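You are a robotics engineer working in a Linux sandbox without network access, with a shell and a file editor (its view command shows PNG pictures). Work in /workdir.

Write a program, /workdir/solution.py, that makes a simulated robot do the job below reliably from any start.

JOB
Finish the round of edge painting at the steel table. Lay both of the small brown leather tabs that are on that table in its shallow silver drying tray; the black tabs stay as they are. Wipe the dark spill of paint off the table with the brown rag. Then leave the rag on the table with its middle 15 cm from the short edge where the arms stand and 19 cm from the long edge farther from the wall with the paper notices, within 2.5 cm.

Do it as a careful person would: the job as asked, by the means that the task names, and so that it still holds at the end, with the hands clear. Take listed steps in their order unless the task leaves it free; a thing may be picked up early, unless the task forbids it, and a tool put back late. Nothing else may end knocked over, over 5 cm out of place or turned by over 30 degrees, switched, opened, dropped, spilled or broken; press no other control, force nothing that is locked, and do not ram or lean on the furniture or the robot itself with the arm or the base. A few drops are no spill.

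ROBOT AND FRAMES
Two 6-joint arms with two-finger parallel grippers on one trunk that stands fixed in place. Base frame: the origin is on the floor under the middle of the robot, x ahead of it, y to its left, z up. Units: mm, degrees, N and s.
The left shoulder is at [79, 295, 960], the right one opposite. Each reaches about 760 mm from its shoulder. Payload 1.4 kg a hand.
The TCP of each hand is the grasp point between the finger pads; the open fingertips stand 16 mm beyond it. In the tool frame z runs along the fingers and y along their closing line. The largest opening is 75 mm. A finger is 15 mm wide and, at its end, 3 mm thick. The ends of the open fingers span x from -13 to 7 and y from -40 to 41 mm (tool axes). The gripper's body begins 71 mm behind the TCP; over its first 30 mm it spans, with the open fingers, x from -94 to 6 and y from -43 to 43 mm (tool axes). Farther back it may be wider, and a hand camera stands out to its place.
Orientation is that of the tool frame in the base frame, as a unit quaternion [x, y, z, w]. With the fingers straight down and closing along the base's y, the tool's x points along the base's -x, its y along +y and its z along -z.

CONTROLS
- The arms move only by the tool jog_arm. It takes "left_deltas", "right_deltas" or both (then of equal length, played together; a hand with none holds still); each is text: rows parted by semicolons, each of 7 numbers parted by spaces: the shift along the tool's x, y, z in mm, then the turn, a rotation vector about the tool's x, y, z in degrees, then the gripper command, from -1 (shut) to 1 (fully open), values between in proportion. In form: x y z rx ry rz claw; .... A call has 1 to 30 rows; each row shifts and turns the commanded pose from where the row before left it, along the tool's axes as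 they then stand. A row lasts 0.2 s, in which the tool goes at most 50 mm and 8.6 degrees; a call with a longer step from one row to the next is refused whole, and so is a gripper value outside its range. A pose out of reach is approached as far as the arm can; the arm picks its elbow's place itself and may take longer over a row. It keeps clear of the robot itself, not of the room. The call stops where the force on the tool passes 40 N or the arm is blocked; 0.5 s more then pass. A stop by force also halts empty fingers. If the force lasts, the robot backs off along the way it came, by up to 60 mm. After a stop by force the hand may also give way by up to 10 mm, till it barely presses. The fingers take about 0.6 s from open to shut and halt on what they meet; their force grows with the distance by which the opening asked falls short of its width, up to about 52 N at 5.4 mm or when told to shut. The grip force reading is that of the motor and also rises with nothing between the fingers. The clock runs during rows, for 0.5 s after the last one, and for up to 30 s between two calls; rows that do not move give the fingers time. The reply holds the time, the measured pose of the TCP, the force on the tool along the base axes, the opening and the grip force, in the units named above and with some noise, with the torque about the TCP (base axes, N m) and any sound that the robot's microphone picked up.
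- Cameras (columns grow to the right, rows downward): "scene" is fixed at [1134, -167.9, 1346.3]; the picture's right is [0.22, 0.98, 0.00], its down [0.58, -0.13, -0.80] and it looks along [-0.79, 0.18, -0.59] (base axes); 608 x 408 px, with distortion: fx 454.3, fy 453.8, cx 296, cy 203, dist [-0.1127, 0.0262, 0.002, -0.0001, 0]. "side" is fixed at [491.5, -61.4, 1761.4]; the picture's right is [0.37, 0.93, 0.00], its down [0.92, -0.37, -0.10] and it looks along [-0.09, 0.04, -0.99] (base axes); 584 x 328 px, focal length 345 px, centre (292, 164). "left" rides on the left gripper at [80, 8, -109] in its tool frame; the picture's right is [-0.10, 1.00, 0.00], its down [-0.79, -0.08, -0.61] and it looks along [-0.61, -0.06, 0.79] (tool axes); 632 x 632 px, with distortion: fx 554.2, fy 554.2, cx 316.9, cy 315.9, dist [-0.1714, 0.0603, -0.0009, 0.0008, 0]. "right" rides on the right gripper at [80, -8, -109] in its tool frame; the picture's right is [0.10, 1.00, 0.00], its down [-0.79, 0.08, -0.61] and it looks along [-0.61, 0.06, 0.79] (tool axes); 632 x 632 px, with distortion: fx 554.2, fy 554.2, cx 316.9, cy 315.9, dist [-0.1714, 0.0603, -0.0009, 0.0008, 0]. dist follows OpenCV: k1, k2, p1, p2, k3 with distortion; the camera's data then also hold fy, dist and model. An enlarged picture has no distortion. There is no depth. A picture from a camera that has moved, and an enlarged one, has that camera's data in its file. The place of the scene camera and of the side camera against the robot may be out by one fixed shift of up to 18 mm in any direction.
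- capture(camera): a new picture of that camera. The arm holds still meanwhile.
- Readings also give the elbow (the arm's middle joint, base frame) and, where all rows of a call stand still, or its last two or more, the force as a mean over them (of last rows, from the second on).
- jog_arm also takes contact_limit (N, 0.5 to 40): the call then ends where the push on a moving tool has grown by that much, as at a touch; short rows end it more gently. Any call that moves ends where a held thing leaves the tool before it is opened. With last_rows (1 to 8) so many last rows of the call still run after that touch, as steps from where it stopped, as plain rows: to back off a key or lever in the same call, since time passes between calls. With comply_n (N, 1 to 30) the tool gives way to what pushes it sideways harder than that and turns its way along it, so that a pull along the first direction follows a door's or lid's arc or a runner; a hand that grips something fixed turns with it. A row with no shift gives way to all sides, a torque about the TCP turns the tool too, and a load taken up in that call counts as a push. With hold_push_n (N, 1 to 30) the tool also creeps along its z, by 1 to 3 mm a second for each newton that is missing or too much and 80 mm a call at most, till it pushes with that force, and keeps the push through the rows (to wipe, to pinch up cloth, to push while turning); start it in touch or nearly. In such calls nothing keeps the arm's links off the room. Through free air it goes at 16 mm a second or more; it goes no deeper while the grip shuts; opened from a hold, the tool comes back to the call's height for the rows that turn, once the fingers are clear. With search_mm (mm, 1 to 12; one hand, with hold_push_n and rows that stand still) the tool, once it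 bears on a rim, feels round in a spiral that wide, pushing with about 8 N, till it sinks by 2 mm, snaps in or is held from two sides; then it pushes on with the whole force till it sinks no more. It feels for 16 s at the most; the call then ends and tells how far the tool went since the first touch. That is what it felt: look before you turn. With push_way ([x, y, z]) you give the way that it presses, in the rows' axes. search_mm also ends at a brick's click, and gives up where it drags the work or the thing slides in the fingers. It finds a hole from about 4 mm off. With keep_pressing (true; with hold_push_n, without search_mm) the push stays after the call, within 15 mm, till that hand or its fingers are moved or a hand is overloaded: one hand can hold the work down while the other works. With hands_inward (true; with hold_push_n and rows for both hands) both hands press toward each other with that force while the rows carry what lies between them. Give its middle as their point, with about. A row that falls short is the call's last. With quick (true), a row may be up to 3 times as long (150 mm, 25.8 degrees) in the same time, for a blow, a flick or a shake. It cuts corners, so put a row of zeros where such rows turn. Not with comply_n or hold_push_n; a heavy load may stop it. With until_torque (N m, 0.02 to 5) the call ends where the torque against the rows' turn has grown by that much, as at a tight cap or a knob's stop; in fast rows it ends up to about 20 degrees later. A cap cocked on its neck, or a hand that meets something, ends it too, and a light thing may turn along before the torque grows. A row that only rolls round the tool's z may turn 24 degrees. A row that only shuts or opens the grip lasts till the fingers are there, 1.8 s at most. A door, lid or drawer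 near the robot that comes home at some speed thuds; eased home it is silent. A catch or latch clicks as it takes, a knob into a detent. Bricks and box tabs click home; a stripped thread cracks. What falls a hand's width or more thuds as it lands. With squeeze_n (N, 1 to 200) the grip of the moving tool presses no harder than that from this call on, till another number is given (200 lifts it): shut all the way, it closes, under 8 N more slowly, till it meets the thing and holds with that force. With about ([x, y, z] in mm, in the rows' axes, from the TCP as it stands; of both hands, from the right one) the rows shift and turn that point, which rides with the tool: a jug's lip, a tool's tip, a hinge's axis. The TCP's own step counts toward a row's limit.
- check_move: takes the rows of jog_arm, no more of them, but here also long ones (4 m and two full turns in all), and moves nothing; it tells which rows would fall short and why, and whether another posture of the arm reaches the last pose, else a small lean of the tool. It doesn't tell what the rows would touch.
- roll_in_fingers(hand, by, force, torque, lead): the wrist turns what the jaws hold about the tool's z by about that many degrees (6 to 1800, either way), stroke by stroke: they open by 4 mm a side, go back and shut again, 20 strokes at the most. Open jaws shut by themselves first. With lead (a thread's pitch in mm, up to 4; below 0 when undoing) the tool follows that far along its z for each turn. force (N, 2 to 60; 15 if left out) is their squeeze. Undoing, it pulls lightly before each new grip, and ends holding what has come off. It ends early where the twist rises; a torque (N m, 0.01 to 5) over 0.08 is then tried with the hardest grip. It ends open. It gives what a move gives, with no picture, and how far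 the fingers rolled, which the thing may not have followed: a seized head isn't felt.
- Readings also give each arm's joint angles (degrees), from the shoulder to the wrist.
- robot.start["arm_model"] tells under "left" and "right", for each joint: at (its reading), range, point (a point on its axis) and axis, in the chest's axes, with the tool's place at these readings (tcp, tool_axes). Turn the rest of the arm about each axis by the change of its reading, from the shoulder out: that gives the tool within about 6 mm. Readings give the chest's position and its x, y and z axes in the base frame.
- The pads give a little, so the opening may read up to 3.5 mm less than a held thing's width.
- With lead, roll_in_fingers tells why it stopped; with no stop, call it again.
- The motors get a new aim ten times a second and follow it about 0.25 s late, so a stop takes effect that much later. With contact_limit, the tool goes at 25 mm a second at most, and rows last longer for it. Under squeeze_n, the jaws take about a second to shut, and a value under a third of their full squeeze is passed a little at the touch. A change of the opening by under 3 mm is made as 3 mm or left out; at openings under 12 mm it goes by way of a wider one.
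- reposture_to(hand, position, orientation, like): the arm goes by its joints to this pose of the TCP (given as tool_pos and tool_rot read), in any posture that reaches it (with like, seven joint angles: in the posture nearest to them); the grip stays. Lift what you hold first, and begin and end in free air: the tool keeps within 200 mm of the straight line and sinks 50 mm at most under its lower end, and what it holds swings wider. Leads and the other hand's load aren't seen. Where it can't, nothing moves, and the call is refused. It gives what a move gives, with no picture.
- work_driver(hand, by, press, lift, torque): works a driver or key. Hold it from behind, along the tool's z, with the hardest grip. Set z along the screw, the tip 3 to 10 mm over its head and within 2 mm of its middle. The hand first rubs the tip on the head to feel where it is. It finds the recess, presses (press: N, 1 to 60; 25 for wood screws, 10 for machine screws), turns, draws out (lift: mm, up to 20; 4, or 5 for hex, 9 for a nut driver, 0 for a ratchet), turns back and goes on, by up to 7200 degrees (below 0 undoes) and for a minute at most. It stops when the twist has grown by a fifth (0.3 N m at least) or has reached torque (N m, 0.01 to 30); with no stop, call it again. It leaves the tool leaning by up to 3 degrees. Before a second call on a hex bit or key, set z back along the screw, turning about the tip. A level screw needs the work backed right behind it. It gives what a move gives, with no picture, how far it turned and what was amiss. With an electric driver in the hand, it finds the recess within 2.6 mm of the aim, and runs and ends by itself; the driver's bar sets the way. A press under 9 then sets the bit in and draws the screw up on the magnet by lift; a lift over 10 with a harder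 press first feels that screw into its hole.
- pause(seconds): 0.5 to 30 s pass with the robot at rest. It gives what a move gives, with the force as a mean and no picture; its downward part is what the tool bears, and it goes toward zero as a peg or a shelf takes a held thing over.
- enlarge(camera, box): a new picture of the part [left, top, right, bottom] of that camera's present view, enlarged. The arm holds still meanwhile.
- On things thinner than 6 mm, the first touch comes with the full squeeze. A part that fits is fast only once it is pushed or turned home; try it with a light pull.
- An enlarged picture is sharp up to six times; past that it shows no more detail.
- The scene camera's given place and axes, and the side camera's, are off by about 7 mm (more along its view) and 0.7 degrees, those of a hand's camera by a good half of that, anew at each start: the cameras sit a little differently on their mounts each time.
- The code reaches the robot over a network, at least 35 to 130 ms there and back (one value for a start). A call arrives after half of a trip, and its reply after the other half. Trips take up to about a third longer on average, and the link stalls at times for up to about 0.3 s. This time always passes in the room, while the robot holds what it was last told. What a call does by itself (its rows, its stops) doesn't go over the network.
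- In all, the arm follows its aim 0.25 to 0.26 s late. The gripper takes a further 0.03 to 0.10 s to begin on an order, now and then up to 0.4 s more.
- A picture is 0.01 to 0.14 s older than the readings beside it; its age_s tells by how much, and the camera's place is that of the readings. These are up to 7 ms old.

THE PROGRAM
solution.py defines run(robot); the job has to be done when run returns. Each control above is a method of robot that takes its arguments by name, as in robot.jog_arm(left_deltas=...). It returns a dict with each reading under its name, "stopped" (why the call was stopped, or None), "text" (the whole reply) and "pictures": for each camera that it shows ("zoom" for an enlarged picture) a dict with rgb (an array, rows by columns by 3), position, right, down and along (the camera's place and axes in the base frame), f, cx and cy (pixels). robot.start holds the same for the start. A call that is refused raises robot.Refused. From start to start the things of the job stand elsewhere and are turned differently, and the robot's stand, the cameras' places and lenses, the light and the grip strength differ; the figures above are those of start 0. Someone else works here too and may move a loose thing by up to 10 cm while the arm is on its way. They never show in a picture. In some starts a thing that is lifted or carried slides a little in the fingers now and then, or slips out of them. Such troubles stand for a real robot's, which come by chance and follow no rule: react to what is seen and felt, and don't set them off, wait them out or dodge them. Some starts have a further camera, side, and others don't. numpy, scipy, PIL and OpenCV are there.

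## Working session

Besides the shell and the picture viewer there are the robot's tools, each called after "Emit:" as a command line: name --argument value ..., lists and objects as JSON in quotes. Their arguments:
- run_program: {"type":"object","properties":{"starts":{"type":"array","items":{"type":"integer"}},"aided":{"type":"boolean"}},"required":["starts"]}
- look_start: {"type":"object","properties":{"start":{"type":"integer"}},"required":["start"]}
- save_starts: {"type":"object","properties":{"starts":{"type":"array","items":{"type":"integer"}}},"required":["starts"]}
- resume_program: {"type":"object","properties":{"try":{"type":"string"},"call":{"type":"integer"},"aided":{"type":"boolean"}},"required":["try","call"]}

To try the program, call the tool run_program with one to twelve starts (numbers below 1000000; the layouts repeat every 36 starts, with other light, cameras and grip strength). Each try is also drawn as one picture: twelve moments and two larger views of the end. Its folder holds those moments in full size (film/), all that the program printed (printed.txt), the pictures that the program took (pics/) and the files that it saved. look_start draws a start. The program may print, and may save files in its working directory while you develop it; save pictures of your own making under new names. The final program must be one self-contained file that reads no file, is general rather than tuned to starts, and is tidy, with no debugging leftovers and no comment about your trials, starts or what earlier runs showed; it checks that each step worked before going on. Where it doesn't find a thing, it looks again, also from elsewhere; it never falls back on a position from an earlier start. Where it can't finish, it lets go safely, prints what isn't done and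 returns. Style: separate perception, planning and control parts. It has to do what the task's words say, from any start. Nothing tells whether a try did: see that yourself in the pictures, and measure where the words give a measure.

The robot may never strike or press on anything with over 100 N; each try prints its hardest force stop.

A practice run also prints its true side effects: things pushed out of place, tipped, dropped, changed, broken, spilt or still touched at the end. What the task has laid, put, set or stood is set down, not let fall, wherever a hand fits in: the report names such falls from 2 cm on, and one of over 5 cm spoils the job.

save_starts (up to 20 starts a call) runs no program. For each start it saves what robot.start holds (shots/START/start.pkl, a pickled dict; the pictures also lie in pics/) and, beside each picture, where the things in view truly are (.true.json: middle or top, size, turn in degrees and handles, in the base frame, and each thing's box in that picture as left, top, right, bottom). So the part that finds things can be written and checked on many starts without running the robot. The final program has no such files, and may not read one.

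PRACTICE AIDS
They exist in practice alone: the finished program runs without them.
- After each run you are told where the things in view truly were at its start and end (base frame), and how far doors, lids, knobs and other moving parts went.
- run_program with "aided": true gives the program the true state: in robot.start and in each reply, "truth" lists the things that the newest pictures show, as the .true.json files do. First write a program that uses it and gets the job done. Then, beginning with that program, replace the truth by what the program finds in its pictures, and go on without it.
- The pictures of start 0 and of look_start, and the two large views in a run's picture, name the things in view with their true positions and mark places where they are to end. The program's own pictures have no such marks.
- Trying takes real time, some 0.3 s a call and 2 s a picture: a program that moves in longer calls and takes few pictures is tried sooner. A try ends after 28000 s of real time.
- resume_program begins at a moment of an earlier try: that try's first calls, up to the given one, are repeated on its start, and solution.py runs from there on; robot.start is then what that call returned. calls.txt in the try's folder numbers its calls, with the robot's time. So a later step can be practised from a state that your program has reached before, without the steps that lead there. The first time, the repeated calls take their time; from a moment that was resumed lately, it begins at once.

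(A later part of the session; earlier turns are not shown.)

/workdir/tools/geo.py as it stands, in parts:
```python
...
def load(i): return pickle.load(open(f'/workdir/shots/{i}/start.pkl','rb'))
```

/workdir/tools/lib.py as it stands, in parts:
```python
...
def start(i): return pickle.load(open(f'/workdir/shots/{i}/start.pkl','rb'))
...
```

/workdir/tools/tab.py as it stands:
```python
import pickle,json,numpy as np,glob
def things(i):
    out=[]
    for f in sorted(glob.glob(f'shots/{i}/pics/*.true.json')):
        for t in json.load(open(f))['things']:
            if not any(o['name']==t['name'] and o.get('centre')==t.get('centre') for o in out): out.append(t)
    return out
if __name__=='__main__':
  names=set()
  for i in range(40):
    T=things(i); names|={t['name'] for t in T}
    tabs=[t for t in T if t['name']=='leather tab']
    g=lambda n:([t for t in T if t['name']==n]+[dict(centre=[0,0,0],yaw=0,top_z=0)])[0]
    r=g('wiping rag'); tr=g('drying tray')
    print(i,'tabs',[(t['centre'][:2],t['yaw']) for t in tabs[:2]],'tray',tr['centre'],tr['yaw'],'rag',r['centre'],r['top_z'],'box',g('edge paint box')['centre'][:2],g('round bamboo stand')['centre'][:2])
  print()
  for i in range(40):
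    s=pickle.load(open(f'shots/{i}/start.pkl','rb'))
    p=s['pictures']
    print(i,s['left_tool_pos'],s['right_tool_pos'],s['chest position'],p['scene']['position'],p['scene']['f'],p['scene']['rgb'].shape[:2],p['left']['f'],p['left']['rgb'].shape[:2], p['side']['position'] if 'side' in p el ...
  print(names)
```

```bash
cd /workdir && ls src exp tools && cat src/a_head.py src/b_see.py
```

```text
exp:
base.py
e1.py
e2.py
e3.py
e4.py
e5.py
e6.py
e7.py
e8.py
spy.py

src:
a_head.py
b_see.py
c_plan.py
d_arm.py

tools:
col.py
fing.py
geo.py
lib.py
mont.py
pnp.py
shape.py
tab.py
tabfit.py
truepose.py
"""Edge-painting round: brown tabs into the tray, spill wiped up, rag left at its place.

Lengths are in mm, angles in degrees, places in the robot's base frame.
"""
from dataclasses import dataclass

import cv2
import numpy as np
from scipy.ndimage import map_coordinates
from scipy.optimize import least_squares
from scipy.spatial.transform import Rotation

UP = np.array([0.0, 0.0, 1.0])
TABLE_Z = 750.0
TAB_SIZE = np.array([31.0, 16.0, 2.0])
TAB_FACE = (31.1, 14.98, 6.7)           # length, width and corner radius inside the bevel
TRAY_SIZE = np.array([180.0, 130.0, 16.0])
BOX_HEIGHT = 58.0
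RAG_HEIGHT = 12.0

FINGERTIP = np.array([0.0, 0.0, 16.0])  # between the fingertips, in the tool frame
FINGER_OUTLINE = np.array([             # of one fingertip as its hand's camera sees it, from the pad out
    [-12.1, 0, 8.7], [-6.1, 0, 15.4], [4.9, 0, 14.8], [4.9, 1, 15.0],
    [4.9, 2, 15.8], [4.9, 3.1, 14.7], [4.9, 7.5, -10.3]])
FULL_GAP = 75.0


class Trouble(Exception):
    """A step did not work out."""


def turn(axis, degrees):
    return Rotation.from_rotvec(np.radians(degrees) * np.asarray(axis, float))


def heading(degrees):
    return np.array([np.cos(np.radians(degrees)), np.sin(np.radians(degrees)), 0.0])


def bearing(vector):
    return np.degrees(np.arctan2(vector[1], vector[0]))


def apart(a, b):
    """Distance between two places, seen from above."""
    return np.hypot(a[0] - b[0], a[1] - b[1])


# ---------------------------------------------------------------- perception

@dataclass
class Flat:
    """A flat thing: the middle of its top, and its axes (x lengthwise, z out of the top)."""
    middle: np.ndarray
    axes: Rotation

    @property
    def normal(self):
        return self.axes.apply(UP)

    def to_base(self, points):
        points = np.asarray(points, float)
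        return self.middle + points @ self.axes.as_matrix().T[:points.shape[-1]]

    def to_own(self, points):
        return (np.asarray(points, float) - self.middle) @ self.axes.as_matrix()


def level_at(middle, yaw=0.0):
    return Flat(np.asarray(middle, float), turn(UP, yaw))


class View:
    """A picture with the camera that took it."""

    def __init__(self, picture, offset=0.0, cast=None, hidden=()):
        self.rgb = picture["rgb"].astype(np.float32)
        self.origin = np.asarray(picture["position"], float) + offset
        self.axes = np.array([picture["right"], picture["down"], picture["along"]], float)
        self.focal = np.array([picture["f"], picture.get("fy", picture["f"])], float)
        self.centre = np.array([picture["cx"], picture["cy"]], float)
        self.dist = np.asarray(picture.get("dist", np.zeros(5)), float)
        self.size = np.array(self.rgb.shape[1::-1])
        logs = np.log(cv2.GaussianBlur(self.rgb, (0, 0), 1.0) + 4)
        tint = logs[..., :2] - logs[..., 1:]
        self.grey = self.rgb.mean(axis=2)
        if cast is None:
            neutral = (self.grey > 40) & (self.grey < 230) & (np.abs(tint).max(axis=2) < 0.15)
            cast = np.median(tint[neutral], axis=0) if neutral.any() else np.zeros(2)
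        self.cast = cast
        self.red, self.yellow = np.float32(np.moveaxis(tint - cast, 2, 0))
        self.free = np.ones(self.grey.shape, np.uint8)
        for body in hidden:
            cv2.fillConvexPoly(self.free, cv2.convexHull(np.int32(self.project(body))), 0)

    def project(self, points):
        seen = (np.asarray(points, float) - self.origin) @ self.axes.T
        depth = np.maximum(seen[..., 2], 1e-3)
        x, y = seen[..., 0] / depth, seen[..., 1] / depth
        k1, k2, p1, p2, k3 = self.dist
        r2 = np.minimum(x * x + y * y, 1.2)
        gain = 1 + r2 * (k1 + r2 * (k2 + r2 * k3))
        bent = np.stack([x * gain + 2 * p1 * x * y + p2 * (r2 + 2 * x * x),
                         y * gain + p1 * (r2 + 2 * y * y) + 2 * p2 * x * y], axis=-1)
        return np.clip(bent * self.focal + self.centre, -5000, 5000)

    def rays(self, pixels):
        bent = (np.asarray(pixels, float).reshape(-1, 1, 2) - self.centre) / self.focal
        flat = cv2.undistortPoints(bent, np.eye(3), self.dist).reshape(-1, 2)
        return np.c_[flat, np.ones(len(flat))] @ self.axes

    def on_level(self, pixels, z):
        rays = self.rays(pixels)
        return self.origin + rays * (z - self.origin[2]) / np.minimum(rays[:, 2:], -1e-3)

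    def from_above(self, plane, half, step, *layers):
        """A square of the plane, rows along its x, columns along its y: what is in sight, then the layers."""
        ticks = np.arange(-half, half + step / 2, step)
        pixels = np.float32(self.project(plane.to_base(np.stack(np.meshgrid(ticks, ticks, indexing="ij"), -1))))
        in_sight = cv2.remap(self.free, pixels, None, cv2.INTER_NEAREST)
        maps = [cv2.remap(layer, pixels, None, cv2.INTER_LINEAR, borderMode=cv2.BORDER_REPLICATE)
                for layer in layers]
        return (cv2.erode(in_sight, np.ones((5, 5), np.uint8)) > 0, *maps)

    def box_round(self, point, radius):
        """The square of the picture that holds a ball round the point."""
        half = np.clip(radius * self.focal[0] / np.linalg.norm(point - self.origin),
                       self.size[0] / 12, self.size.min() / 2)
        middle = np.clip(self.project(point), half, self.size - half)
        return [int(v) for v in (*(middle - half), *(middle + half))]


def hand_bodies(gap):
    """Corners of the fingers and of the gripper's body, in the tool frame."""
    finger = np.array([[7, -1, 17], [7, 5, 17], [-8, -1, 17], [-14, -1, 8], [7, 10, -10],
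                       [0, 30, -55], [0, 30, -75], [-60, -1, -60], [0, -1, -75]]) + [0, gap / 2, 0]
    body = [[x, y, z] for x in (8, -94) for y in (-75, 75) for z in (-62, -90)]
    return [finger, finger * [1, -1, 1], np.array(body)]


def measure_camera_offset(view, pos, rot, gap):
    """How far a hand's camera sits from its given place (tool axes), told by the fingertips; or None."""
    logs = np.log(cv2.GaussianBlur(view.rgb.max(axis=2), (0, 0), 0.8) + 10)
    tips, pixels = [], []
    for side in (-1, 1):
        corners = pos + rot.apply((FINGER_OUTLINE + [0, gap / 2, 0]) * [1, side, 1])
        drawn = view.project(corners)
        run = np.r_[0, np.cumsum(np.linalg.norm(np.diff(drawn, axis=0), axis=1))]
        ticks = np.arange(0, run[-1], 1.5)
        line = np.c_[np.interp(ticks, run, drawn[:, 0]), np.interp(ticks, run, drawn[:, 1])]
        out = side * np.gradient(line, axis=0)[:, ::-1] * [1, -1]
        out *= 1.2 / np.linalg.norm(out, axis=1, keepdims=True)
        weight = 1.0 + 3.0 * (np.abs(ticks - run[3]) < 7)
        shift = np.zeros(2)
        for span, step in ((40, 1.0), (1, 0.2)):
            shifts = shift + np.stack(np.meshgrid(*[np.arange(-span, span + step / 2, step)] * 2), -1).reshape(-1, 1, 2)
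            outer, inner = (cv2.remap(logs, np.float32(line + shifts + way), None, cv2.INTER_LINEAR)
                            for way in (out, -out))
            match = np.tanh((outer - inner) / 0.3) @ weight / weight.sum()
            shift = shifts[np.argmax(match), 0]
        if match.max() < 0.7:
            return None
        tips.append(corners[3])
        pixels.append(drawn[3] + shift)
    fit = least_squares(lambda v: (view.project(np.array(tips) - rot.apply(v)) - pixels).ravel(), np.zeros(3))
    return fit.x if np.abs(fit.fun).max() < 2.0 and np.linalg.norm(fit.x) < 18 else None


def brown_patches(view, z):
    """Patches of the brown tabs' colour and about their size: (pose, area)."""
    mask = np.uint8((view.red > 0.22) & (view.yellow > 0.07))
    for outline in cv2.findContours(mask, cv2.RETR_EXTERNAL, cv2.CHAIN_APPROX_NONE)[0]:
        if len(outline) < 10:
            continue
        moments = cv2.moments(np.float32(view.on_level(outline, z)[:, :2]))
        if not 60 < moments["m00"] < 1200:
            continue
        inside = cv2.drawContours(np.zeros_like(mask), [outline], 0, 1, -1) > 0
        red, yellow = np.median(view.red[inside]), np.median(view.yellow[inside])
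        if red > 0.28 and 0.35 * red < yellow < 1.05 * red:
            yaw = np.degrees(np.arctan2(2 * moments["mu11"], moments["mu20"] - moments["mu02"])) / 2
            middle = [moments["m10"] / moments["m00"], moments["m01"] / moments["m00"], z]
            yield level_at(middle, yaw), moments["m00"]


def off_outline(points, length, width, radius):
    """Signed distance from a rounded rectangle."""
    over = np.abs(points) - [length / 2 - radius, width / 2 - radius]
    return np.linalg.norm(np.maximum(over, 0), axis=-1) + np.minimum(over.max(axis=-1), 0) - radius


def outline_points(length, width, radius, count):
    """Points along a rounded rectangle, with their outward normals."""
    ways = np.array([heading(a)[:2] for a in np.arange(count) * 360 / count]) * [length, width]
    points = ways / 2
    for _ in range(4):
        out = np.sign(points) * np.maximum(np.abs(points) - [length / 2 - radius, width / 2 - radius], 0)
        out /= np.linalg.norm(out, axis=1, keepdims=True)
        points = points - out * off_outline(points, length, width, radius)[:, None]
    return points, out


def face_border(view, tones, tab, span):
    """Pixels where, going outward near the expected outline, the colour of a tab's top has fallen to half."""
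    points, out = outline_points(*TAB_FACE, 120)
    ticks = np.arange(-span - 0.5, span, 0.03)
    probes = view.project(tab.to_base(points[:, None] + ticks[:, None] * out[:, None]))
    across = cv2.remap(tones, np.float32(probes), None, cv2.INTER_LINEAR)
    inside = across[:, :16].mean(axis=1, keepdims=True)
    ended = (across < inside / 2).any(axis=2)
    found = np.flatnonzero(ended.any(axis=1) & (inside[:, 0] > [8, 2]).all(axis=1))
    return probes[found, ended[found].argmax(axis=1)]


def fit_tab(view, near, normal=None):
    """The pose of the brown tab nearest to a place, from its known outline in an enlarged picture; or None.

    With a normal given, the tab's slope is taken as known, and part of the tab may be hidden.
    """
    patches = [patch for patch, area in brown_patches(view, near[2]) if area > 150]
    if not patches:
        return None
    rough = min(patches, key=lambda patch: apart(patch.middle, near))
    r, g, b = cv2.split(cv2.GaussianBlur(view.rgb, (0, 0), 1.5))
    r, b = r * np.exp(-view.cast[0]), b * np.exp(view.cast[1])
    tones = np.float32(np.dstack([r - b, (r + b) / 2 - g]))     # the second tells the top from its tan bevel
    slope = Rotation.align_vectors([UP if normal is None else normal], [UP])[0]

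    def pose(v):
        tilt = turn(np.r_[v[4:], 0], 1.0) if normal is None else slope
        return Flat(rough.middle + v[:3], tilt * turn(UP, v[3]) * rough.axes)

    def misfit(v, rays):
        tab = pose(v)
        eye, ways = tab.to_own(view.origin), rays @ tab.axes.as_matrix()
        return off_outline((eye - ways * eye[2] / ways[:, 2:])[:, :2], *TAB_FACE)

    v = np.zeros(6 if normal is None else 4)
    for span in (4.0, 2.5, 1.2, 0.7):
        pixels = face_border(view, tones, pose(v), span)
        if len(pixels) < 50:
            return None
        fit = least_squares(misfit, v, loss="cauchy", f_scale=span / 8, args=[view.rays(pixels)])
        v = fit.x
    return pose(v) if np.sum(np.abs(fit.fun) < 0.2) > (100 if normal is None else 70) else None


class Clearance:
    """The distance, round a tab, to the nearest outline of anything else."""
    HALF, STEP = 36.0, 0.25

    def __init__(self, view, tab):
        logs = np.log(cv2.GaussianBlur(view.grey, (0, 0), 1.0) + 10)
        in_sight, logs = view.from_above(tab, self.HALF, self.STEP, logs)
        fine, coarse = (np.hypot(*np.gradient(cv2.GaussianBlur(logs, (0, 0), s / self.STEP), self.STEP))
                        for s in (0.15, 1.0))
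        own = off_outline(np.moveaxis(np.indices(logs.shape), 0, 2) * self.STEP - self.HALF, *TAB_FACE) < 2.0
        self.edges = (fine - coarse > 0.08) & in_sight & ~own
        self.distance = cv2.distanceTransform(np.uint8(~self.edges), cv2.DIST_L2, 5) * self.STEP

    def least(self, points):
        return map_coordinates(self.distance, (points.T + self.HALF) / self.STEP, order=1, mode="nearest").min()


def find_box_top(view):
    """Points on the top of the pink paint box."""
    pink = cv2.erode(np.uint8((view.red > 0.4) & (view.yellow < -0.1)), np.ones((3, 3), np.uint8))
    pixels = np.argwhere(pink[::4, ::4])[:, ::-1] * 4
    return view.on_level(pixels, TABLE_Z + BOX_HEIGHT) if len(pixels) else np.zeros((0, 3))


def find_tray(view, near, reach):
    """The tray's rim within reach of a place: an even field with straight edges on all four sides; or None."""
    step = 2.0
    half = reach + np.linalg.norm(TRAY_SIZE[:2]) / 2
    along, across = np.int32(TRAY_SIZE[:2] / 2 / step - 1)
    logs = np.log(cv2.GaussianBlur(view.grey, (0, 0), 0.8) + 20)
    best, tray = 0.0, None
    for yaw in range(-90, 90, 3):
        plane = level_at([near[0], near[1], TABLE_Z + TRAY_SIZE[2]], yaw)
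        in_sight, field = view.from_above(plane, half, step, logs)
        dx, dy = (np.abs(slope) for slope in np.gradient(field))
        seen = np.float32(in_sight)

        def mean(values, size):
            return cv2.blur(np.float32(values) * seen, size) / (cv2.blur(seen, size) + 0.05)

        ends = mean(cv2.dilate(np.uint8(dx > 0.04 + 3 * dy), np.ones((5, 1), np.uint8)), (2 * across - 12, 1))
        flanks = mean(cv2.dilate(np.uint8(dy > 0.04 + 3 * dx), np.ones((1, 5), np.uint8)), (1, 2 * along - 12))
        sides = np.sort([np.roll(ends, along, 0), np.roll(ends, -along, 0),
                         np.roll(flanks, across, 1), np.roll(flanks, -across, 1)], axis=0)
        clutter = mean(dx + dy > 0.05, (2 * across - 16, 2 * along - 16))
        score = cv2.GaussianBlur(np.float32(sides.mean(axis=0) + sides[0] / 2 - 2 * clutter), (0, 0), 1.0)
        offsets = np.moveaxis(np.indices(score.shape), 0, 2) * step - half
        score[np.linalg.norm(offsets, axis=2) > reach] = 0
        if score.max() > best:
            best, tray = score.max(), Flat(plane.to_base(offsets.reshape(-1, 2)[score.argmax()]), plane.axes)
    return tray, best


@dataclass
class Rag:
    middle: np.ndarray
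    outline: np.ndarray
    area: float
    whole: bool         # nothing of it is hidden or cut off


def find_rag(view, near, reach):
    """The largest dull brown patch of a rag's size within reach of a place; or None."""
    step, half = 2.0, reach + 130.0
    plane = level_at([near[0], near[1], TABLE_Z + RAG_HEIGHT])
    in_sight, red, yellow, grey = view.from_above(plane, half, step, view.red, view.yellow, view.grey)
    disc = cv2.getStructuringElement(cv2.MORPH_ELLIPSE, (13, 13))
    mask = np.uint8(in_sight & (red > 0.075) & (red < 0.4) & (grey < 190))
    mask = cv2.morphologyEx(cv2.morphologyEx(mask, cv2.MORPH_CLOSE, np.ones((3, 3), np.uint8)), cv2.MORPH_OPEN, disc)
    rags = []
    for outline in cv2.findContours(mask, cv2.RETR_EXTERNAL, cv2.CHAIN_APPROX_NONE)[0]:
        inside = cv2.drawContours(np.zeros_like(mask), [outline], 0, 1, -1)
        area = inside.sum() * step ** 2
        middle = plane.to_base(np.argwhere(inside).mean(axis=0) * step - half)
        dull = np.median(yellow[inside > 0]) < 0.6 * np.median(red[inside > 0]) < 0.17
        if dull and 4000 < area < 45000 and apart(middle, near) < reach:
            whole = in_sight[cv2.dilate(inside, np.ones((5, 5), np.uint8)) > 0].all()
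            rags.append(Rag(middle, plane.to_base(outline[:, 0, ::-1] * step - half), area, whole))
    return max(rags, key=lambda rag: rag.area, default=None)


def find_table_edge(view, inside, way):
    """The first long straight edge met from a place on the table along a bearing: (normal, distance); or None."""
    step, half = 1.5, 480.0
    plane = level_at([inside[0], inside[1], TABLE_Z], way)
    in_sight, logs = view.from_above(plane, half, step, np.log(cv2.GaussianBlur(view.grey, (0, 0), 0.8) + 20))
    across, along = (np.abs(slope) for slope in np.gradient(cv2.GaussianBlur(logs, (0, 0), 0.7)))
    crest = (across >= np.roll(across, 1, 0)) & (across > np.roll(across, -1, 0))
    out, side = (np.argwhere(in_sight & crest & (across > 0.015 + 3 * along)) * step - half).T
    ahead = (out > 60) & (np.abs(side) < 260)
    out, side = out[ahead], side[ahead]
    slants = np.radians(np.arange(-7, 7.1, 0.25))
    votes = np.array([np.histogram(out * np.cos(a) + side * np.sin(a), np.arange(0, half, step))[0] for a in slants])
    length = cv2.blur(np.float32(votes), (2, 1)) * 2 * step
    enough = np.flatnonzero(length.max(axis=0) > max(170.0, 0.5 * length.max()))
    if not len(enough):
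        return None
    window = length[:, enough[0]:enough[0] + 6]
    slant, offset = np.unravel_index(window.argmax(), window.shape)
    return heading(way + np.degrees(slants[slant])), (enough[0] + offset) * step


@dataclass
class Spill:
    middle: np.ndarray
    outline: np.ndarray
    evidence: float


def find_spill(view, near, reach):
    """A puddle: an even patch on the steel, larger than a tab, with a sharp edge nearly all round; or None."""
    half = reach + 70.0
    plane = level_at([near[0], near[1], TABLE_Z])
    in_sight, logs, red = view.from_above(plane, half, 1.0, np.log(view.grey + 20), view.red)
    fine, coarse = (np.hypot(*np.gradient(cv2.GaussianBlur(logs, (0, 0), s))) for s in (1.0, 3.5))
    if not in_sight.any():
        return None
    edges = np.uint8(fine - coarse > 0.008)
    foreign = cv2.dilate(np.uint8(~in_sight | (np.abs(red) > 0.08)), np.ones((5, 5), np.uint8))
    room = cv2.distanceTransform(1 - (edges | foreign), cv2.DIST_L2, 5)
    peaks = np.argwhere((room > 9) & (room < 45) & (room >= cv2.dilate(room, np.ones((9, 9), np.uint8))))
    ways, radii = np.array([heading(a)[:2] for a in range(0, 360, 8)]), np.arange(1.0, 65.0)
    spills = []
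    for peak in peaks[np.linalg.norm(peaks - half, axis=1) < reach]:
        rows, columns = np.int32(np.moveaxis(peak + radii[:, None] * ways[:, None], 2, 0) + 0.5)
        first = (edges | foreign)[rows, columns].argmax(axis=1)
        each = np.arange(len(ways))
        sharp = (first > 0) & (foreign[rows, columns][each, np.minimum(first + 3, len(radii) - 1)] == 0)
        radius = np.where(first > 0, radii[first] + 1.0, radii[-1])
        steady = sharp & np.roll(sharp, 1) & (np.abs(np.log(radius / np.roll(radius, 1))) < 0.16)
        if steady.mean() > 0.55 and np.median(radius) > 17:
            radius = np.interp(each, each[steady], radius[steady], period=len(ways))
            outline = plane.to_base(peak - half + radius[:, None] * ways)
            spills.append(Spill(np.average(outline, axis=0, weights=radius), outline, steady.mean()))
    return max(spills, key=lambda spill: spill.evidence, default=None)


def stain_left(view, spill):
    """The step in brightness across the spill's former outline, as a share; None where that is out of sight."""
    half = 90.0
    plane = level_at(spill.middle)
    in_sight, logs, red = view.from_above(plane, half, 1.0, np.log(cv2.GaussianBlur(view.grey, (0, 0), 1.0) + 20), view.red)
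    bare = cv2.erode(np.uint8(in_sight & (np.abs(red) < 0.08)), np.ones((21, 21), np.uint8))
    line = plane.to_own(spill.outline)[:, :2]
    out = line / np.linalg.norm(line, axis=1, keepdims=True)
    open_to_view = map_coordinates(bare, (line + half).T, order=0) > 0
    if open_to_view.mean() < 0.7:
        return None
    line, out = line[open_to_view], out[open_to_view]
    shifts = np.stack(np.meshgrid(*[np.arange(-7, 8)] * 2), -1).reshape(-1, 1, 2)

    def rise(distance):
        outer, inner = (map_coordinates(logs, np.moveaxis(line + half + shifts + out * d, 2, 0), order=1)
                        for d in (distance, -distance))
        return outer - inner

    return np.abs(np.median(1.5 * rise(3.0) - 0.5 * rise(9.0), axis=1)).max()
```

```bash
cd /workdir && cat src/c_plan.py src/d_arm.py exp/spy.py exp/e7.py tools/lib.py
```

```text
# ------------------------------------------------------------------ planning

FINGERS_DOWN = Rotation.from_quat([0, 1, 0, 0])


@dataclass
class Pinch:
    """A way to take a tab, in the tab's own axes."""
    yaw: float          # of the hand
    spot: np.ndarray    # of the middle between the fingertips
    gap: float
    width: float        # of the tab between the fingers
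    margin: float

    def pose(self, tab, height):
        """The tool's pose with the fingertips this high over the tab's underside."""
        rot = tab.axes * turn(UP, self.yaw) * FINGERS_DOWN
        return tab.to_base([*self.spot, height - TAB_SIZE[2]]) - rot.apply(FINGERTIP), rot


def finger_room(clearance, start, out, along):
    """The best distance of one open finger from the tab's side, and the margin that it has there."""
    best = (-np.inf, 0.0)
    for distance in np.arange(2.0, 5.1, 0.5):
        swept = np.array([start + out * d + along * s
                          for d in np.arange(1.0, distance + 3.6, 0.5) for s in np.linspace(-5.5, 5.5, 12)])
        best = max(best, (min(distance, clearance.least(swept)) - 0.05 * abs(distance - 3.5), distance))
    return best


def plan_pinches(tab, clearance, box_top, arm_bearing):
    """Ways to take the tab that the wrist can turn to, the one with the most room first."""
    pinches = []
    for yaw in (0, 90, 180, 270):
        twist = abs((bearing(tab.axes.apply(heading(yaw))) - arm_bearing + 180) % 360 - 180)
        if twist > 108:
            continue
        by_sides = yaw % 180 == 0
        width = TAB_SIZE[1] if by_sides else TAB_SIZE[0]
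        along, out = heading(yaw)[:2], heading(yaw + 90)[:2]
        for slide in (0, -2, 2, -4, 4, -6, 6) if by_sides else (0,):
            (room_a, a), (room_b, b) = (finger_room(clearance, along * slide + way * width / 2, way, along)
                                        for way in (out, -out))
            pinch = Pinch(yaw, along * slide + out * (a - b) / 2, width + a + b, width,
                          min(room_a, room_b, 3.5) - 0.12 * abs(slide) - 0.003 * twist - (0 if by_sides else 1.5))
            pos, rot = pinch.pose(tab, 0.0)
            x, y, _ = ((box_top - pos) @ rot.as_matrix()).T
            if np.any((x > -65) & (x < 10) & (np.abs(y) < pinch.gap / 2 + 20)):
                pinch.margin -= 4.0
            pinches.append(pinch)
    return sorted(pinches, key=lambda p: -p.margin)


# ------------------------------------------------------------------- control

class Arm:
    """One arm with its hand and camera. Keeps track of the commanded pose (the aim) beside the measured one."""

    def __init__(self, robot, side):
        self.robot, self.side = robot, side
        self.shoulder = np.array(robot.start["arm_model"][side]["point"][0]) + robot.start["chest position"]
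        self._read(robot.start)
        self.aim_pos, self.aim_rot, self.aim_gap = self.pos, self.rot, FULL_GAP
        self.lag = np.zeros(3)
        self.camera_offset = np.zeros(3)

    def _read(self, reply):
        self.pos = np.array(reply[f"{self.side}_tool_pos"], float)
        self.rot = Rotation.from_quat(reply[f"{self.side}_tool_rot"])
        self.gap = reply[f"{self.side}_finger_gap"]
        self.joints = list(reply[f"{self.side}_joint angles"])

    @property
    def tip(self):
        return self.pos + self.rot.apply(FINGERTIP)

    def bearing_to(self, place):
        return bearing(place - self.shoulder)

    def _rows(self, poses, step):
        """Rows that lead the aim straight through the poses."""
        rows, (pos, rot) = [], (self.aim_pos, self.aim_rot)
        for next_pos, next_rot in poses:
            shift, swing = next_pos - pos, (rot.inv() * next_rot).as_rotvec(degrees=True)
            count = int(max(np.linalg.norm(shift) / step, np.linalg.norm(swing) / 8.0)) + 1
            rows += [[*(rot * turn(swing, k / count)).inv().apply(shift / count), *(swing / count)]
                     for k in range(count)]
            pos, rot = next_pos, next_rot
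        return rows

    def _deltas(self, rows):
        claw = 2 * self.aim_gap / FULL_GAP - 1
        return {f"{self.side}_deltas": "; ".join(" ".join(f"{v:.3f}" for v in (*row, claw)) for row in rows)}

    def _jog(self, rows, **options):
        for first in range(0, len(rows), 30):
            reply = self.robot.jog_arm(**self._deltas(rows[first:first + 30]), **options)
            self._read(reply)
            if reply["stopped"]:
                self.aim_pos, self.aim_rot = self.pos, self.rot
                return reply["stopped"]
        return None

    def follow(self, *poses, step=35.0, gap=None):
        """Move through the poses in straight lines."""
        if gap is not None:
            self.aim_gap = gap
        stopped = self._jog(self._rows(poses, step) + [[0] * 6])
        if stopped:
            raise Trouble(f"the {self.side} arm was stopped ({stopped})")
        self.aim_pos, self.aim_rot = poses[-1]

    def shift(self, by, step=35.0):
        self.follow((self.aim_pos + by, self.aim_rot), step=step)

    def set_gap(self, gap, **options):
        self.aim_gap = gap
        self._jog([[0] * 6] * 6, **options)

    def settle_at(self, pos, rot, gap=None, within=0.7):
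        """Come down to a pose. Always from the same side, so that friction leaves a like error, which is taken out."""
        lead = 16 * UP + 7 * heading(self.bearing_to(pos) + 90)
        for _ in range(4):
            aim = pos - self.lag
            self.follow((aim + lead, rot), gap=gap)
            self.follow((aim, rot), step=6.0)
            self.lag = np.clip(self.pos - aim, -12, 12)
            if apart(self.pos, pos) < within:
                break

    def touch_down(self, most, way=-UP, step=3.0, press=5.0):
        """Go on in small steps until the hand falls behind its aim; tell whether it met something."""
        least = (self.aim_pos - self.pos) @ way
        for _ in range(int(most / step) + 1):
            self.shift(way * step, step=2.0)
            behind = (self.aim_pos - self.pos) @ way
            if behind > least + press:
                return True
        return False

    def _view(self, picture, cast=None):
        bodies = [self.pos + self.rot.apply(body) for body in hand_bodies(self.gap)]
        return View(picture, self.rot.apply(self.camera_offset), cast, bodies)

    def look(self):
        return self._view(self.robot.capture(camera=self.side)["pictures"][self.side])

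    def look_closer(self, view, point, radius):
        reply = self.robot.enlarge(camera=self.side, box=view.box_round(point, radius))
        return self._view(reply["pictures"]["zoom"], view.cast)


import pickle
np.set_printoptions(precision=1,suppress=True,linewidth=200)
def tr(rep,name): return [t for t in rep.get('truth',[]) if t['name']==name]
class Spy:
    def __init__(s,r): s._r=r; s.start=r.start; s.Refused=r.Refused; s.log=[]; s.last=r.start; s.tag=''
    def __getattr__(s,k):
        f=getattr(s._r,k)
        def g(**kw):
            rep=f(**kw)
            if 'right_tool_pos' in rep: s.last=rep
            if rep.get('pictures'): s.log.append((s.tag,{**s.last,**rep})); s.truth=rep
            return rep
        return g
def ori(yaw=0,pitch=0): return turn(UP,yaw)*turn([0,1,0],pitch)*FINGERS_DOWN
def tilt(t): return np.degrees([-t.normal[1],t.normal[0]])
import pickle
np.set_printoptions(precision=1,suppress=True,linewidth=200)
def tr(rep,name): return [t for t in rep.get('truth',[]) if t['name']==name]
class Spy:
    def __init__(s,r): s._r=r; s.start=r.start; s.Refused=r.Refused; s.log=[]; s.last=r.start; s.tag=''
    def __getattr__(s,k):
        f=getattr(s._r,k)
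        def g(**kw):
            rep=f(**kw)
            if 'right_tool_pos' in rep: s.last=rep
            if rep.get('pictures'): s.log.append((s.tag,{**s.last,**rep})); s.truth=rep
            return rep
        return g
def ori(yaw=0,pitch=0): return turn(UP,yaw)*turn([0,1,0],pitch)*FINGERS_DOWN
def tilt(t): return np.degrees([-t.normal[1],t.normal[0]])
def run(robot):
    robot=Spy(robot); a=Arm(robot,'right')
    c=np.array(tr(robot.start,'drying tray')[0]['centre'])
    a.follow((np.array([c[0]-170,c[1],930]),ori(0,-15)),(np.array([c[0]-50,c[1],825]),ori(0,-25)),gap=45)
    off=measure_camera_offset(a.look(),a.pos,a.rot,a.gap); print('offset',off); a.camera_offset=off
    place=np.array(tr(robot.start,'leather tab')[1]['centre'])
    a.follow((np.array([c[0]-170,c[1]+50,900]),ori(0,-15)),(place+[0,0,110],ori(90)),gap=26)
    def see(place,normal=None):
        v=a.look(); P=list(brown_patches(v,place[2])); place=min(P,key=lambda p:apart(p[0].middle,place))[0].middle
        return v,fit_tab(a.look_closer(v,place,24),place,normal)
    for roll in(0,3,-3,5,-5,7,-7):
        robot.tag=f'r{roll}'
        v,tab=see(place)
        if tab is None: print('no fit'); break
        pin=plan_pinches(tab,Clearance(v,tab),find_box_top(v),a.bearing_to(tab.middle))[0]
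        a.follow(pin.pose(tab,45),gap=26); v,t2=see(tab.middle); print('tilts',tilt(tab),tilt(t2)); tab=t2
        pin=plan_pinches(tab,Clearance(v,tab),find_box_top(v),a.bearing_to(tab.middle))[0]
        def pose(h):
            p,R=pin.pose(tab,h); tip=p+R.apply(FINGERTIP); R=R*turn([1,0,0],roll); return tip-R.apply(FINGERTIP),R
        for k in range(3):
            a.settle_at(*pose(12),gap=pin.gap); v,t2=see(tab.middle,tab.normal)
            if t2 is None: print('nofit hover'); break
            if t2.axes.apply([1,0,0])@tab.axes.apply([1,0,0])<0: t2.axes=t2.axes*turn(UP,180)
            tab=t2; e=tab.to_own(a.tip)-[*pin.spot,-2]
            if abs(e[1])<1: break
        print(f'roll {roll}: pin',pin.yaw,pin.spot,pin.gap,round(pin.margin,1),'hover',k,e,'lag',a.lag)
        z=[];least=(a.pos-a.aim_pos)[2]
        for i in range(10):
            a.shift(-3*UP,step=2); z.append((a.pos-a.aim_pos)[2])
            if z[-1]>least+7: break
        v,t2=see(tab.middle,tab.normal)
        print('   lags',round(least,1),np.array(z),'read',tab.to_own(a.tip)-[*pin.spot,-2],'seen',None if t2 is None else t2.to_own(a.tip)+[0,0,2],'rollread',np.degrees(tab.axes.inv().apply(a.rot.apply([0,1,0]))[2]).round(1))
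        a.set_gap(0,squeeze_n=12); g=a.gap; zc=a.aim_pos.copy()
        a.shift(40*UP,step=8); v,t2=see(a.tip)
        T=tr(robot.truth,'leather tab')[1]
        print('   gap',g,a.gap,'held',None if t2 is None else (a.rot.inv().apply(t2.middle-a.pos),np.degrees(a.rot.inv().apply(t2.normal))[:2]),T['centre'],T['tilt'])
        a.follow((zc+10*UP,a.aim_rot),step=8); a.follow((zc+3*UP,a.aim_rot),step=3); a.set_gap(26); a.shift(70*UP,step=12); place=tab.middle
    pickle.dump(robot.log,open('log.pkl','wb'))
import sys,glob,json,pickle,os; sys.path.insert(0,'/workdir/tools')
from mont import mont
exec(''.join(open(f).read() for f in sorted(glob.glob('/workdir/src/*.py'))))
np.set_printoptions(precision=2,suppress=True,linewidth=200)
def pic(f):
    j=json.load(open(f[:-4]+'.json')); j['rgb']=cv2.imread(f)[...,::-1].copy(); return j
def bgr(v): return np.uint8(np.clip(v.rgb[...,::-1],0,255)).copy()
def start(i): return pickle.load(open(f'/workdir/shots/{i}/start.pkl','rb'))
from tab import things
```

View /workdir/start0/pics/000_scene.png

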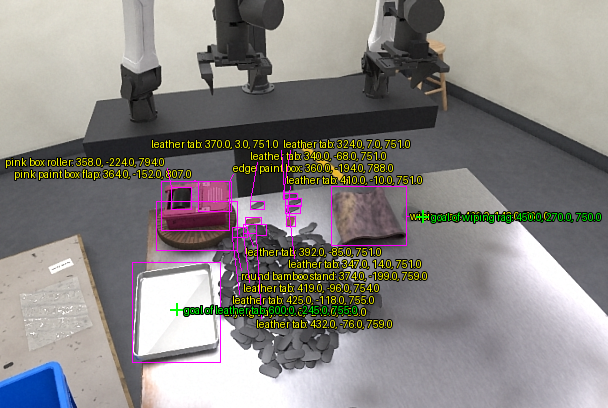

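View /workdir/start0/pics/000_side.png

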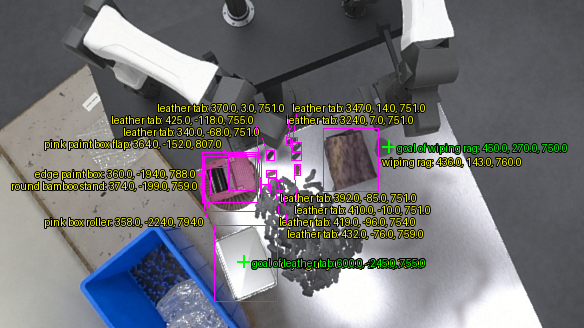

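```bash
cd /workdir && cat exp/e2.py exp/base.py tools/mont.py; python3 -c "
import pickle,numpy as np
s=pickle.load(open('shots/0/start.pkl','rb'))
print(s.keys()); 
import pprint; pprint.pprint(s['arm_model'],width=200,compact=True)
"; ls runs | tail -30
```

```text
def run(robot):
    a=Arm(robot,'left')
    def zoom():
        robot.enlarge(camera='scene',box=[365,180,465,250])
    zoom()
    a.go([436,143,860],ori(),claw=0.6,hold=2)
    a.go([436,143,815],hold=1)
    touch(a,750,6)
    a.jog([[0]*6+[a.claw]]*5,hold_push_n=8); a.show('push')
    a.claw=-1
    a.jog([[0]*6+[-1]]*8,hold_push_n=8); a.show('pinch')
    a.jog([[0,10,0,0,0,0,-1]]*23,hold_push_n=8); a.show('drag'); zoom()
    for k in range(4):
        a.jog([[0,-15,0,0,0,0,-1]]*14,hold_push_n=8); a.show('drag'); zoom()
        a.jog([[0,15,0,0,0,0,-1]]*14,hold_push_n=8); a.show('drag'); zoom()
        rag(a.snap('d'))
    robot.pause(seconds=20); zoom()
    a.jog([[0,-10,0,0,0,0,-1]]*10,hold_push_n=8); a.show('drag')
    a.jog([[0,0,-2,0,0,0,-1]]*3+[[0,0,0,0,0,0,0.6]]*3+[[0,0,-20,0,0,0,0.6]]*8); a.show('lift')
    rag(a.snap('f')); a.snap('f','scene')
    dump()
import numpy as np, cv2, pickle, time
from scipy.spatial.transform import Rotation as Ro
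np.set_printoptions(precision=1,suppress=True,linewidth=200)
DOWN=Ro.from_quat([0,1,0,0])
def ori(yaw=0,pitch=0,roll=0):
    return Ro.from_euler('z',yaw,degrees=True)*Ro.from_euler('y',pitch,degrees=True)*Ro.from_euler('x',roll,degrees=True)*DOWN
LOG=[]
class Arm:
    def __init__(s,robot,side):
        s.r=robot; s.side=side; s.read(robot.start); s.cp=s.p.copy(); s.cR=s.R; s.claw=1.0
    def read(s,rep):
        s.rep=rep; k=s.side
        s.p=np.array(rep[k+'_tool_pos']); s.R=Ro.from_quat(rep[k+'_tool_rot']); s.F=np.array(rep[k+'_wrist_force']); s.gap=rep[k+'_finger_gap']; s.gf=rep[k+'_grip_force']; s.q=np.array(rep[k+'_joint angles'])
    def rows(s,p,R,claw,step=40,ang=8,hold=0):
        d=p-s.cp; rv=(s.cR.inv()*R).as_rotvec()
        n=max(1,int(np.ceil(max(np.linalg.norm(d)/step,np.degrees(np.linalg.norm(rv))/ang))))
        out=[]; Rk=s.cR
        for i in range(n):
            out.append(list(Rk.inv().apply(d/n))+list(np.degrees(rv/n))+[claw]); Rk=Rk*Ro.from_rotvec(rv/n)
        out+=[[0]*6+[claw]]*hold
        return out
    def jog(s,rows,tag='',**kw):
        txt='; '.join(' '.join(f'{v:.3f}' for v in r) for r in rows)
        rep=s.r.jog_arm(**{s.side+'_deltas':txt},**kw); s.read(rep); return rep
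    def show(s,tag=''):
        print(f"{tag:10s} t={s.rep['t']:.1f} p={s.p} err={s.p-s.cp} rerr={np.degrees((s.R*s.cR.inv()).as_rotvec())} F={s.F} gap={s.gap} gf={s.gf} q={s.q} stop={s.rep['stopped']}")
    def go(s,p=None,R=None,claw=None,step=40,hold=0,tag='go',**kw):
        p=s.cp if p is None else np.array(p,float); R=s.cR if R is None else R
        if claw is not None: s.claw=claw
        rows=s.rows(p,R,s.claw,step,hold=hold)
        for i in range(0,len(rows),30): rep=s.jog(rows[i:i+30],**kw)
        s.cp=p; s.cR=R; s.show(tag); return rep
    def snap(s,tag='',cam=None):
        rep=s.r.capture(camera=cam or s.side); LOG.append((tag,{**s.rep,**rep})); return rep
def dump(): pickle.dump(LOG,open('log.pkl','wb'))
def tr(rep,name):
    return [t for t in rep.get('truth',[]) if t['name']==name]
def touch(a,z,lim=4,step=3,tag='touch'):
    p0=a.cp.copy(); rep=a.go([p0[0],p0[1],z],step=step,contact_limit=lim,tag=tag)
    if rep['stopped']: a.cp=np.array([p0[0],p0[1],a.p[2]])
    return rep
def rag(rep):
    for t in tr(rep,'wiping rag'): print('   RAG',t['centre'],t['corners'],t['top_z'],t['lies_open'])
def chroma(rgb):
    L=np.log(cv2.GaussianBlur(rgb.astype(np.float32),(0,0),1.0)+4)
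    a=L[...,0]-L[...,1]; b=L[...,1]-L[...,2]
    g=rgb.mean(2); m=(g>50)&(g<230)&(np.abs(a)<.15)&(np.abs(b)<.15)
    return a-np.median(a[m]),b-np.median(b[m])
def back(p,uv,z):
    K=np.array([[p['f'],0,p['cx']],[0,p.get('fy',p['f']),p['cy']],[0,0,1]])
    n=cv2.undistortPoints(np.asarray(uv,np.float64).reshape(-1,1,2),K,np.array(p.get('dist',np.zeros(5)),float)).reshape(-1,2)
    d=np.c_[n,np.ones(len(n))]@np.array([p['right'],p['down'],p['along']])
    return p['position']+d*((z-p['position'][2])/d[:,2:3])
def tabs(p,z=752):
    a,b=chroma(p['rgb']); m=((a>.2)&(b>.07)).astype(np.uint8); out=[]
    for c in cv2.findContours(m,cv2.RETR_EXTERNAL,cv2.CHAIN_APPROX_NONE)[0]:
        if len(c)<30: continue
        P=back(p,c[:,0],z)[:,:2].astype(np.float32); M=cv2.moments(P)
        if not 200<M['m00']<700: continue
        ang=0.5*np.degrees(np.arctan2(2*M['mu11'],M['mu20']-M['mu02']))
        out.append((np.array([M['m10'],M['m01']])/M['m00'],ang,M['m00'],cv2.minAreaRect(P)[1]))
    return out
import sys,cv2,numpy as np
def mont(files,out,cols,scale=1.0,labels=None):
    ims=[]
    for i,f in enumerate(files):
        im=cv2.imread(f) if isinstance(f,str) else f
        if im is None: im=np.zeros((100,100,3),np.uint8)
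        im=cv2.resize(im,None,fx=scale,fy=scale,interpolation=cv2.INTER_AREA if scale<1 else cv2.INTER_CUBIC)
        l=labels[i] if labels else (f[-32:] if isinstance(f,str) else str(i))
        cv2.putText(im,str(l),(3,14),cv2.FONT_HERSHEY_SIMPLEX,0.45,(0,255,255),1)
        ims.append(im)
    h=max(i.shape[0] for i in ims); w=max(i.shape[1] for i in ims)
    rows=(len(ims)+cols-1)//cols
    M=np.zeros((rows*h,cols*w,3),np.uint8)
    for k,im in enumerate(ims):
        r,c=divmod(k,cols); M[r*h:r*h+im.shape[0],c*w:c*w+im.shape[1]]=im
    cv2.imwrite(out,M)
if __name__=='__main__':
    mont(sys.argv[4:],sys.argv[1],int(sys.argv[2]),float(sys.argv[3]))
dict_keys(['stopped', 'text', 't', 'left_tool_pos', 'left_tool_rot', 'left_wrist_force', 'left_wrist_torque', 'left_finger_gap', 'left_grip_force', 'left_joint angles', 'left_elbow', 'right_tool_pos', 'right_tool_rot', 'right_wrist_force', 'right_wrist_torque', 'right_finger_gap', 'right_grip_force', 'right_joint angles', 'right_elbow', 'chest position', 'chest axes', 'pictures', 'arm_model'])
{'left': {'at': [14.43, 10.96, 0.0, 87.92, 80.82, 90.44, 14.47],
          'axis': [[0.0, 0.0, -1.0], [0.2493, 0.9684, 0.0], [0.0, 0.0, 0.0], [0.2493, 0.9684, 0.0], [0.2493, 0.9684, 0.0], [0.9684, -0.2493, 0.0052], [-0.0069, -0.0061, 1.0]],
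          'point': [[60.0, 300.0, -40.9], [79.4, 295.0, 0.0], [79.4, 295.0, 0.0], [128.0, 282.5, 259.2], [371.4, 219.8, 280.7], [410.0, 209.9, 206.9], [372.0, 220.0, 171.4]],
          'range': [[-148.0, 173.0], [-88.0, 118.0], [0.0, 0.0], [2.0, 175.0], [-88.0, 88.0], [2.0, 178.0], [-118.0, 118.0]],
          'slides': [False, False, False, False, False, False, False],
          'tcp': [328.9, 220.8, 40.1],
          'tool_axes': [[-1.0, -0.0006, -0.0069], [-0.0006, 1.0, 0.0061], [0.0069, 0.0061, -1.0]]},
 'right': {'at': [41.15, 10.76, 0.0, 88.9, 79.93, 90.32, 41.12],
           'axis': [[0.0, 0.0, 1.0], [-0.6581, 0.7529, 0.0], [0.0, 0.0, 0.0], [-0.6581, 0.7529, 0.0], [-0.6581, 0.7529, 0.0], [-0.7529, -0.6581, -0.0071], [0.009, 0.0005, -1.0]],
           'point': [[60.0, -300.0, -40.9], [75.0, -286.8, 0.0], [75.0, -286.8, 0.0], [112.2, -254.4, 259.4], [301.6, -88.8, 277.4], [331.8, -62.5, 203.7], [302.3, -88.5, 168.1]],
           'range': [[-148.0, 173.0], [-88.0, 118.0], [0.0, 0.0], [2.0, 175.0], [-88.0, 88.0], [2.0, 178.0], [-118.0, 118.0]],
           'slides': [False, False, False, False, False, False, False],
           'tcp': [259.5, -88.4, 36.7],
           'tool_axes': [[-1.0, -0.0005, -0.009], [-0.0005, 1.0, 0.0005], [0.009, 0.0005, -1.0]]}}
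003_start4
004_start0
005_start0
006_start0
007_start0
008_start0
009_start1
009_start5
010_start1
010_start11
010_start13
010_start18
010_start5
010_start8
011_start13
011_start5
011_start8
012_start13
012_start5
013_start13
013_start16
013_start22
013_start5
014_start13
014_start22
014_start5
```

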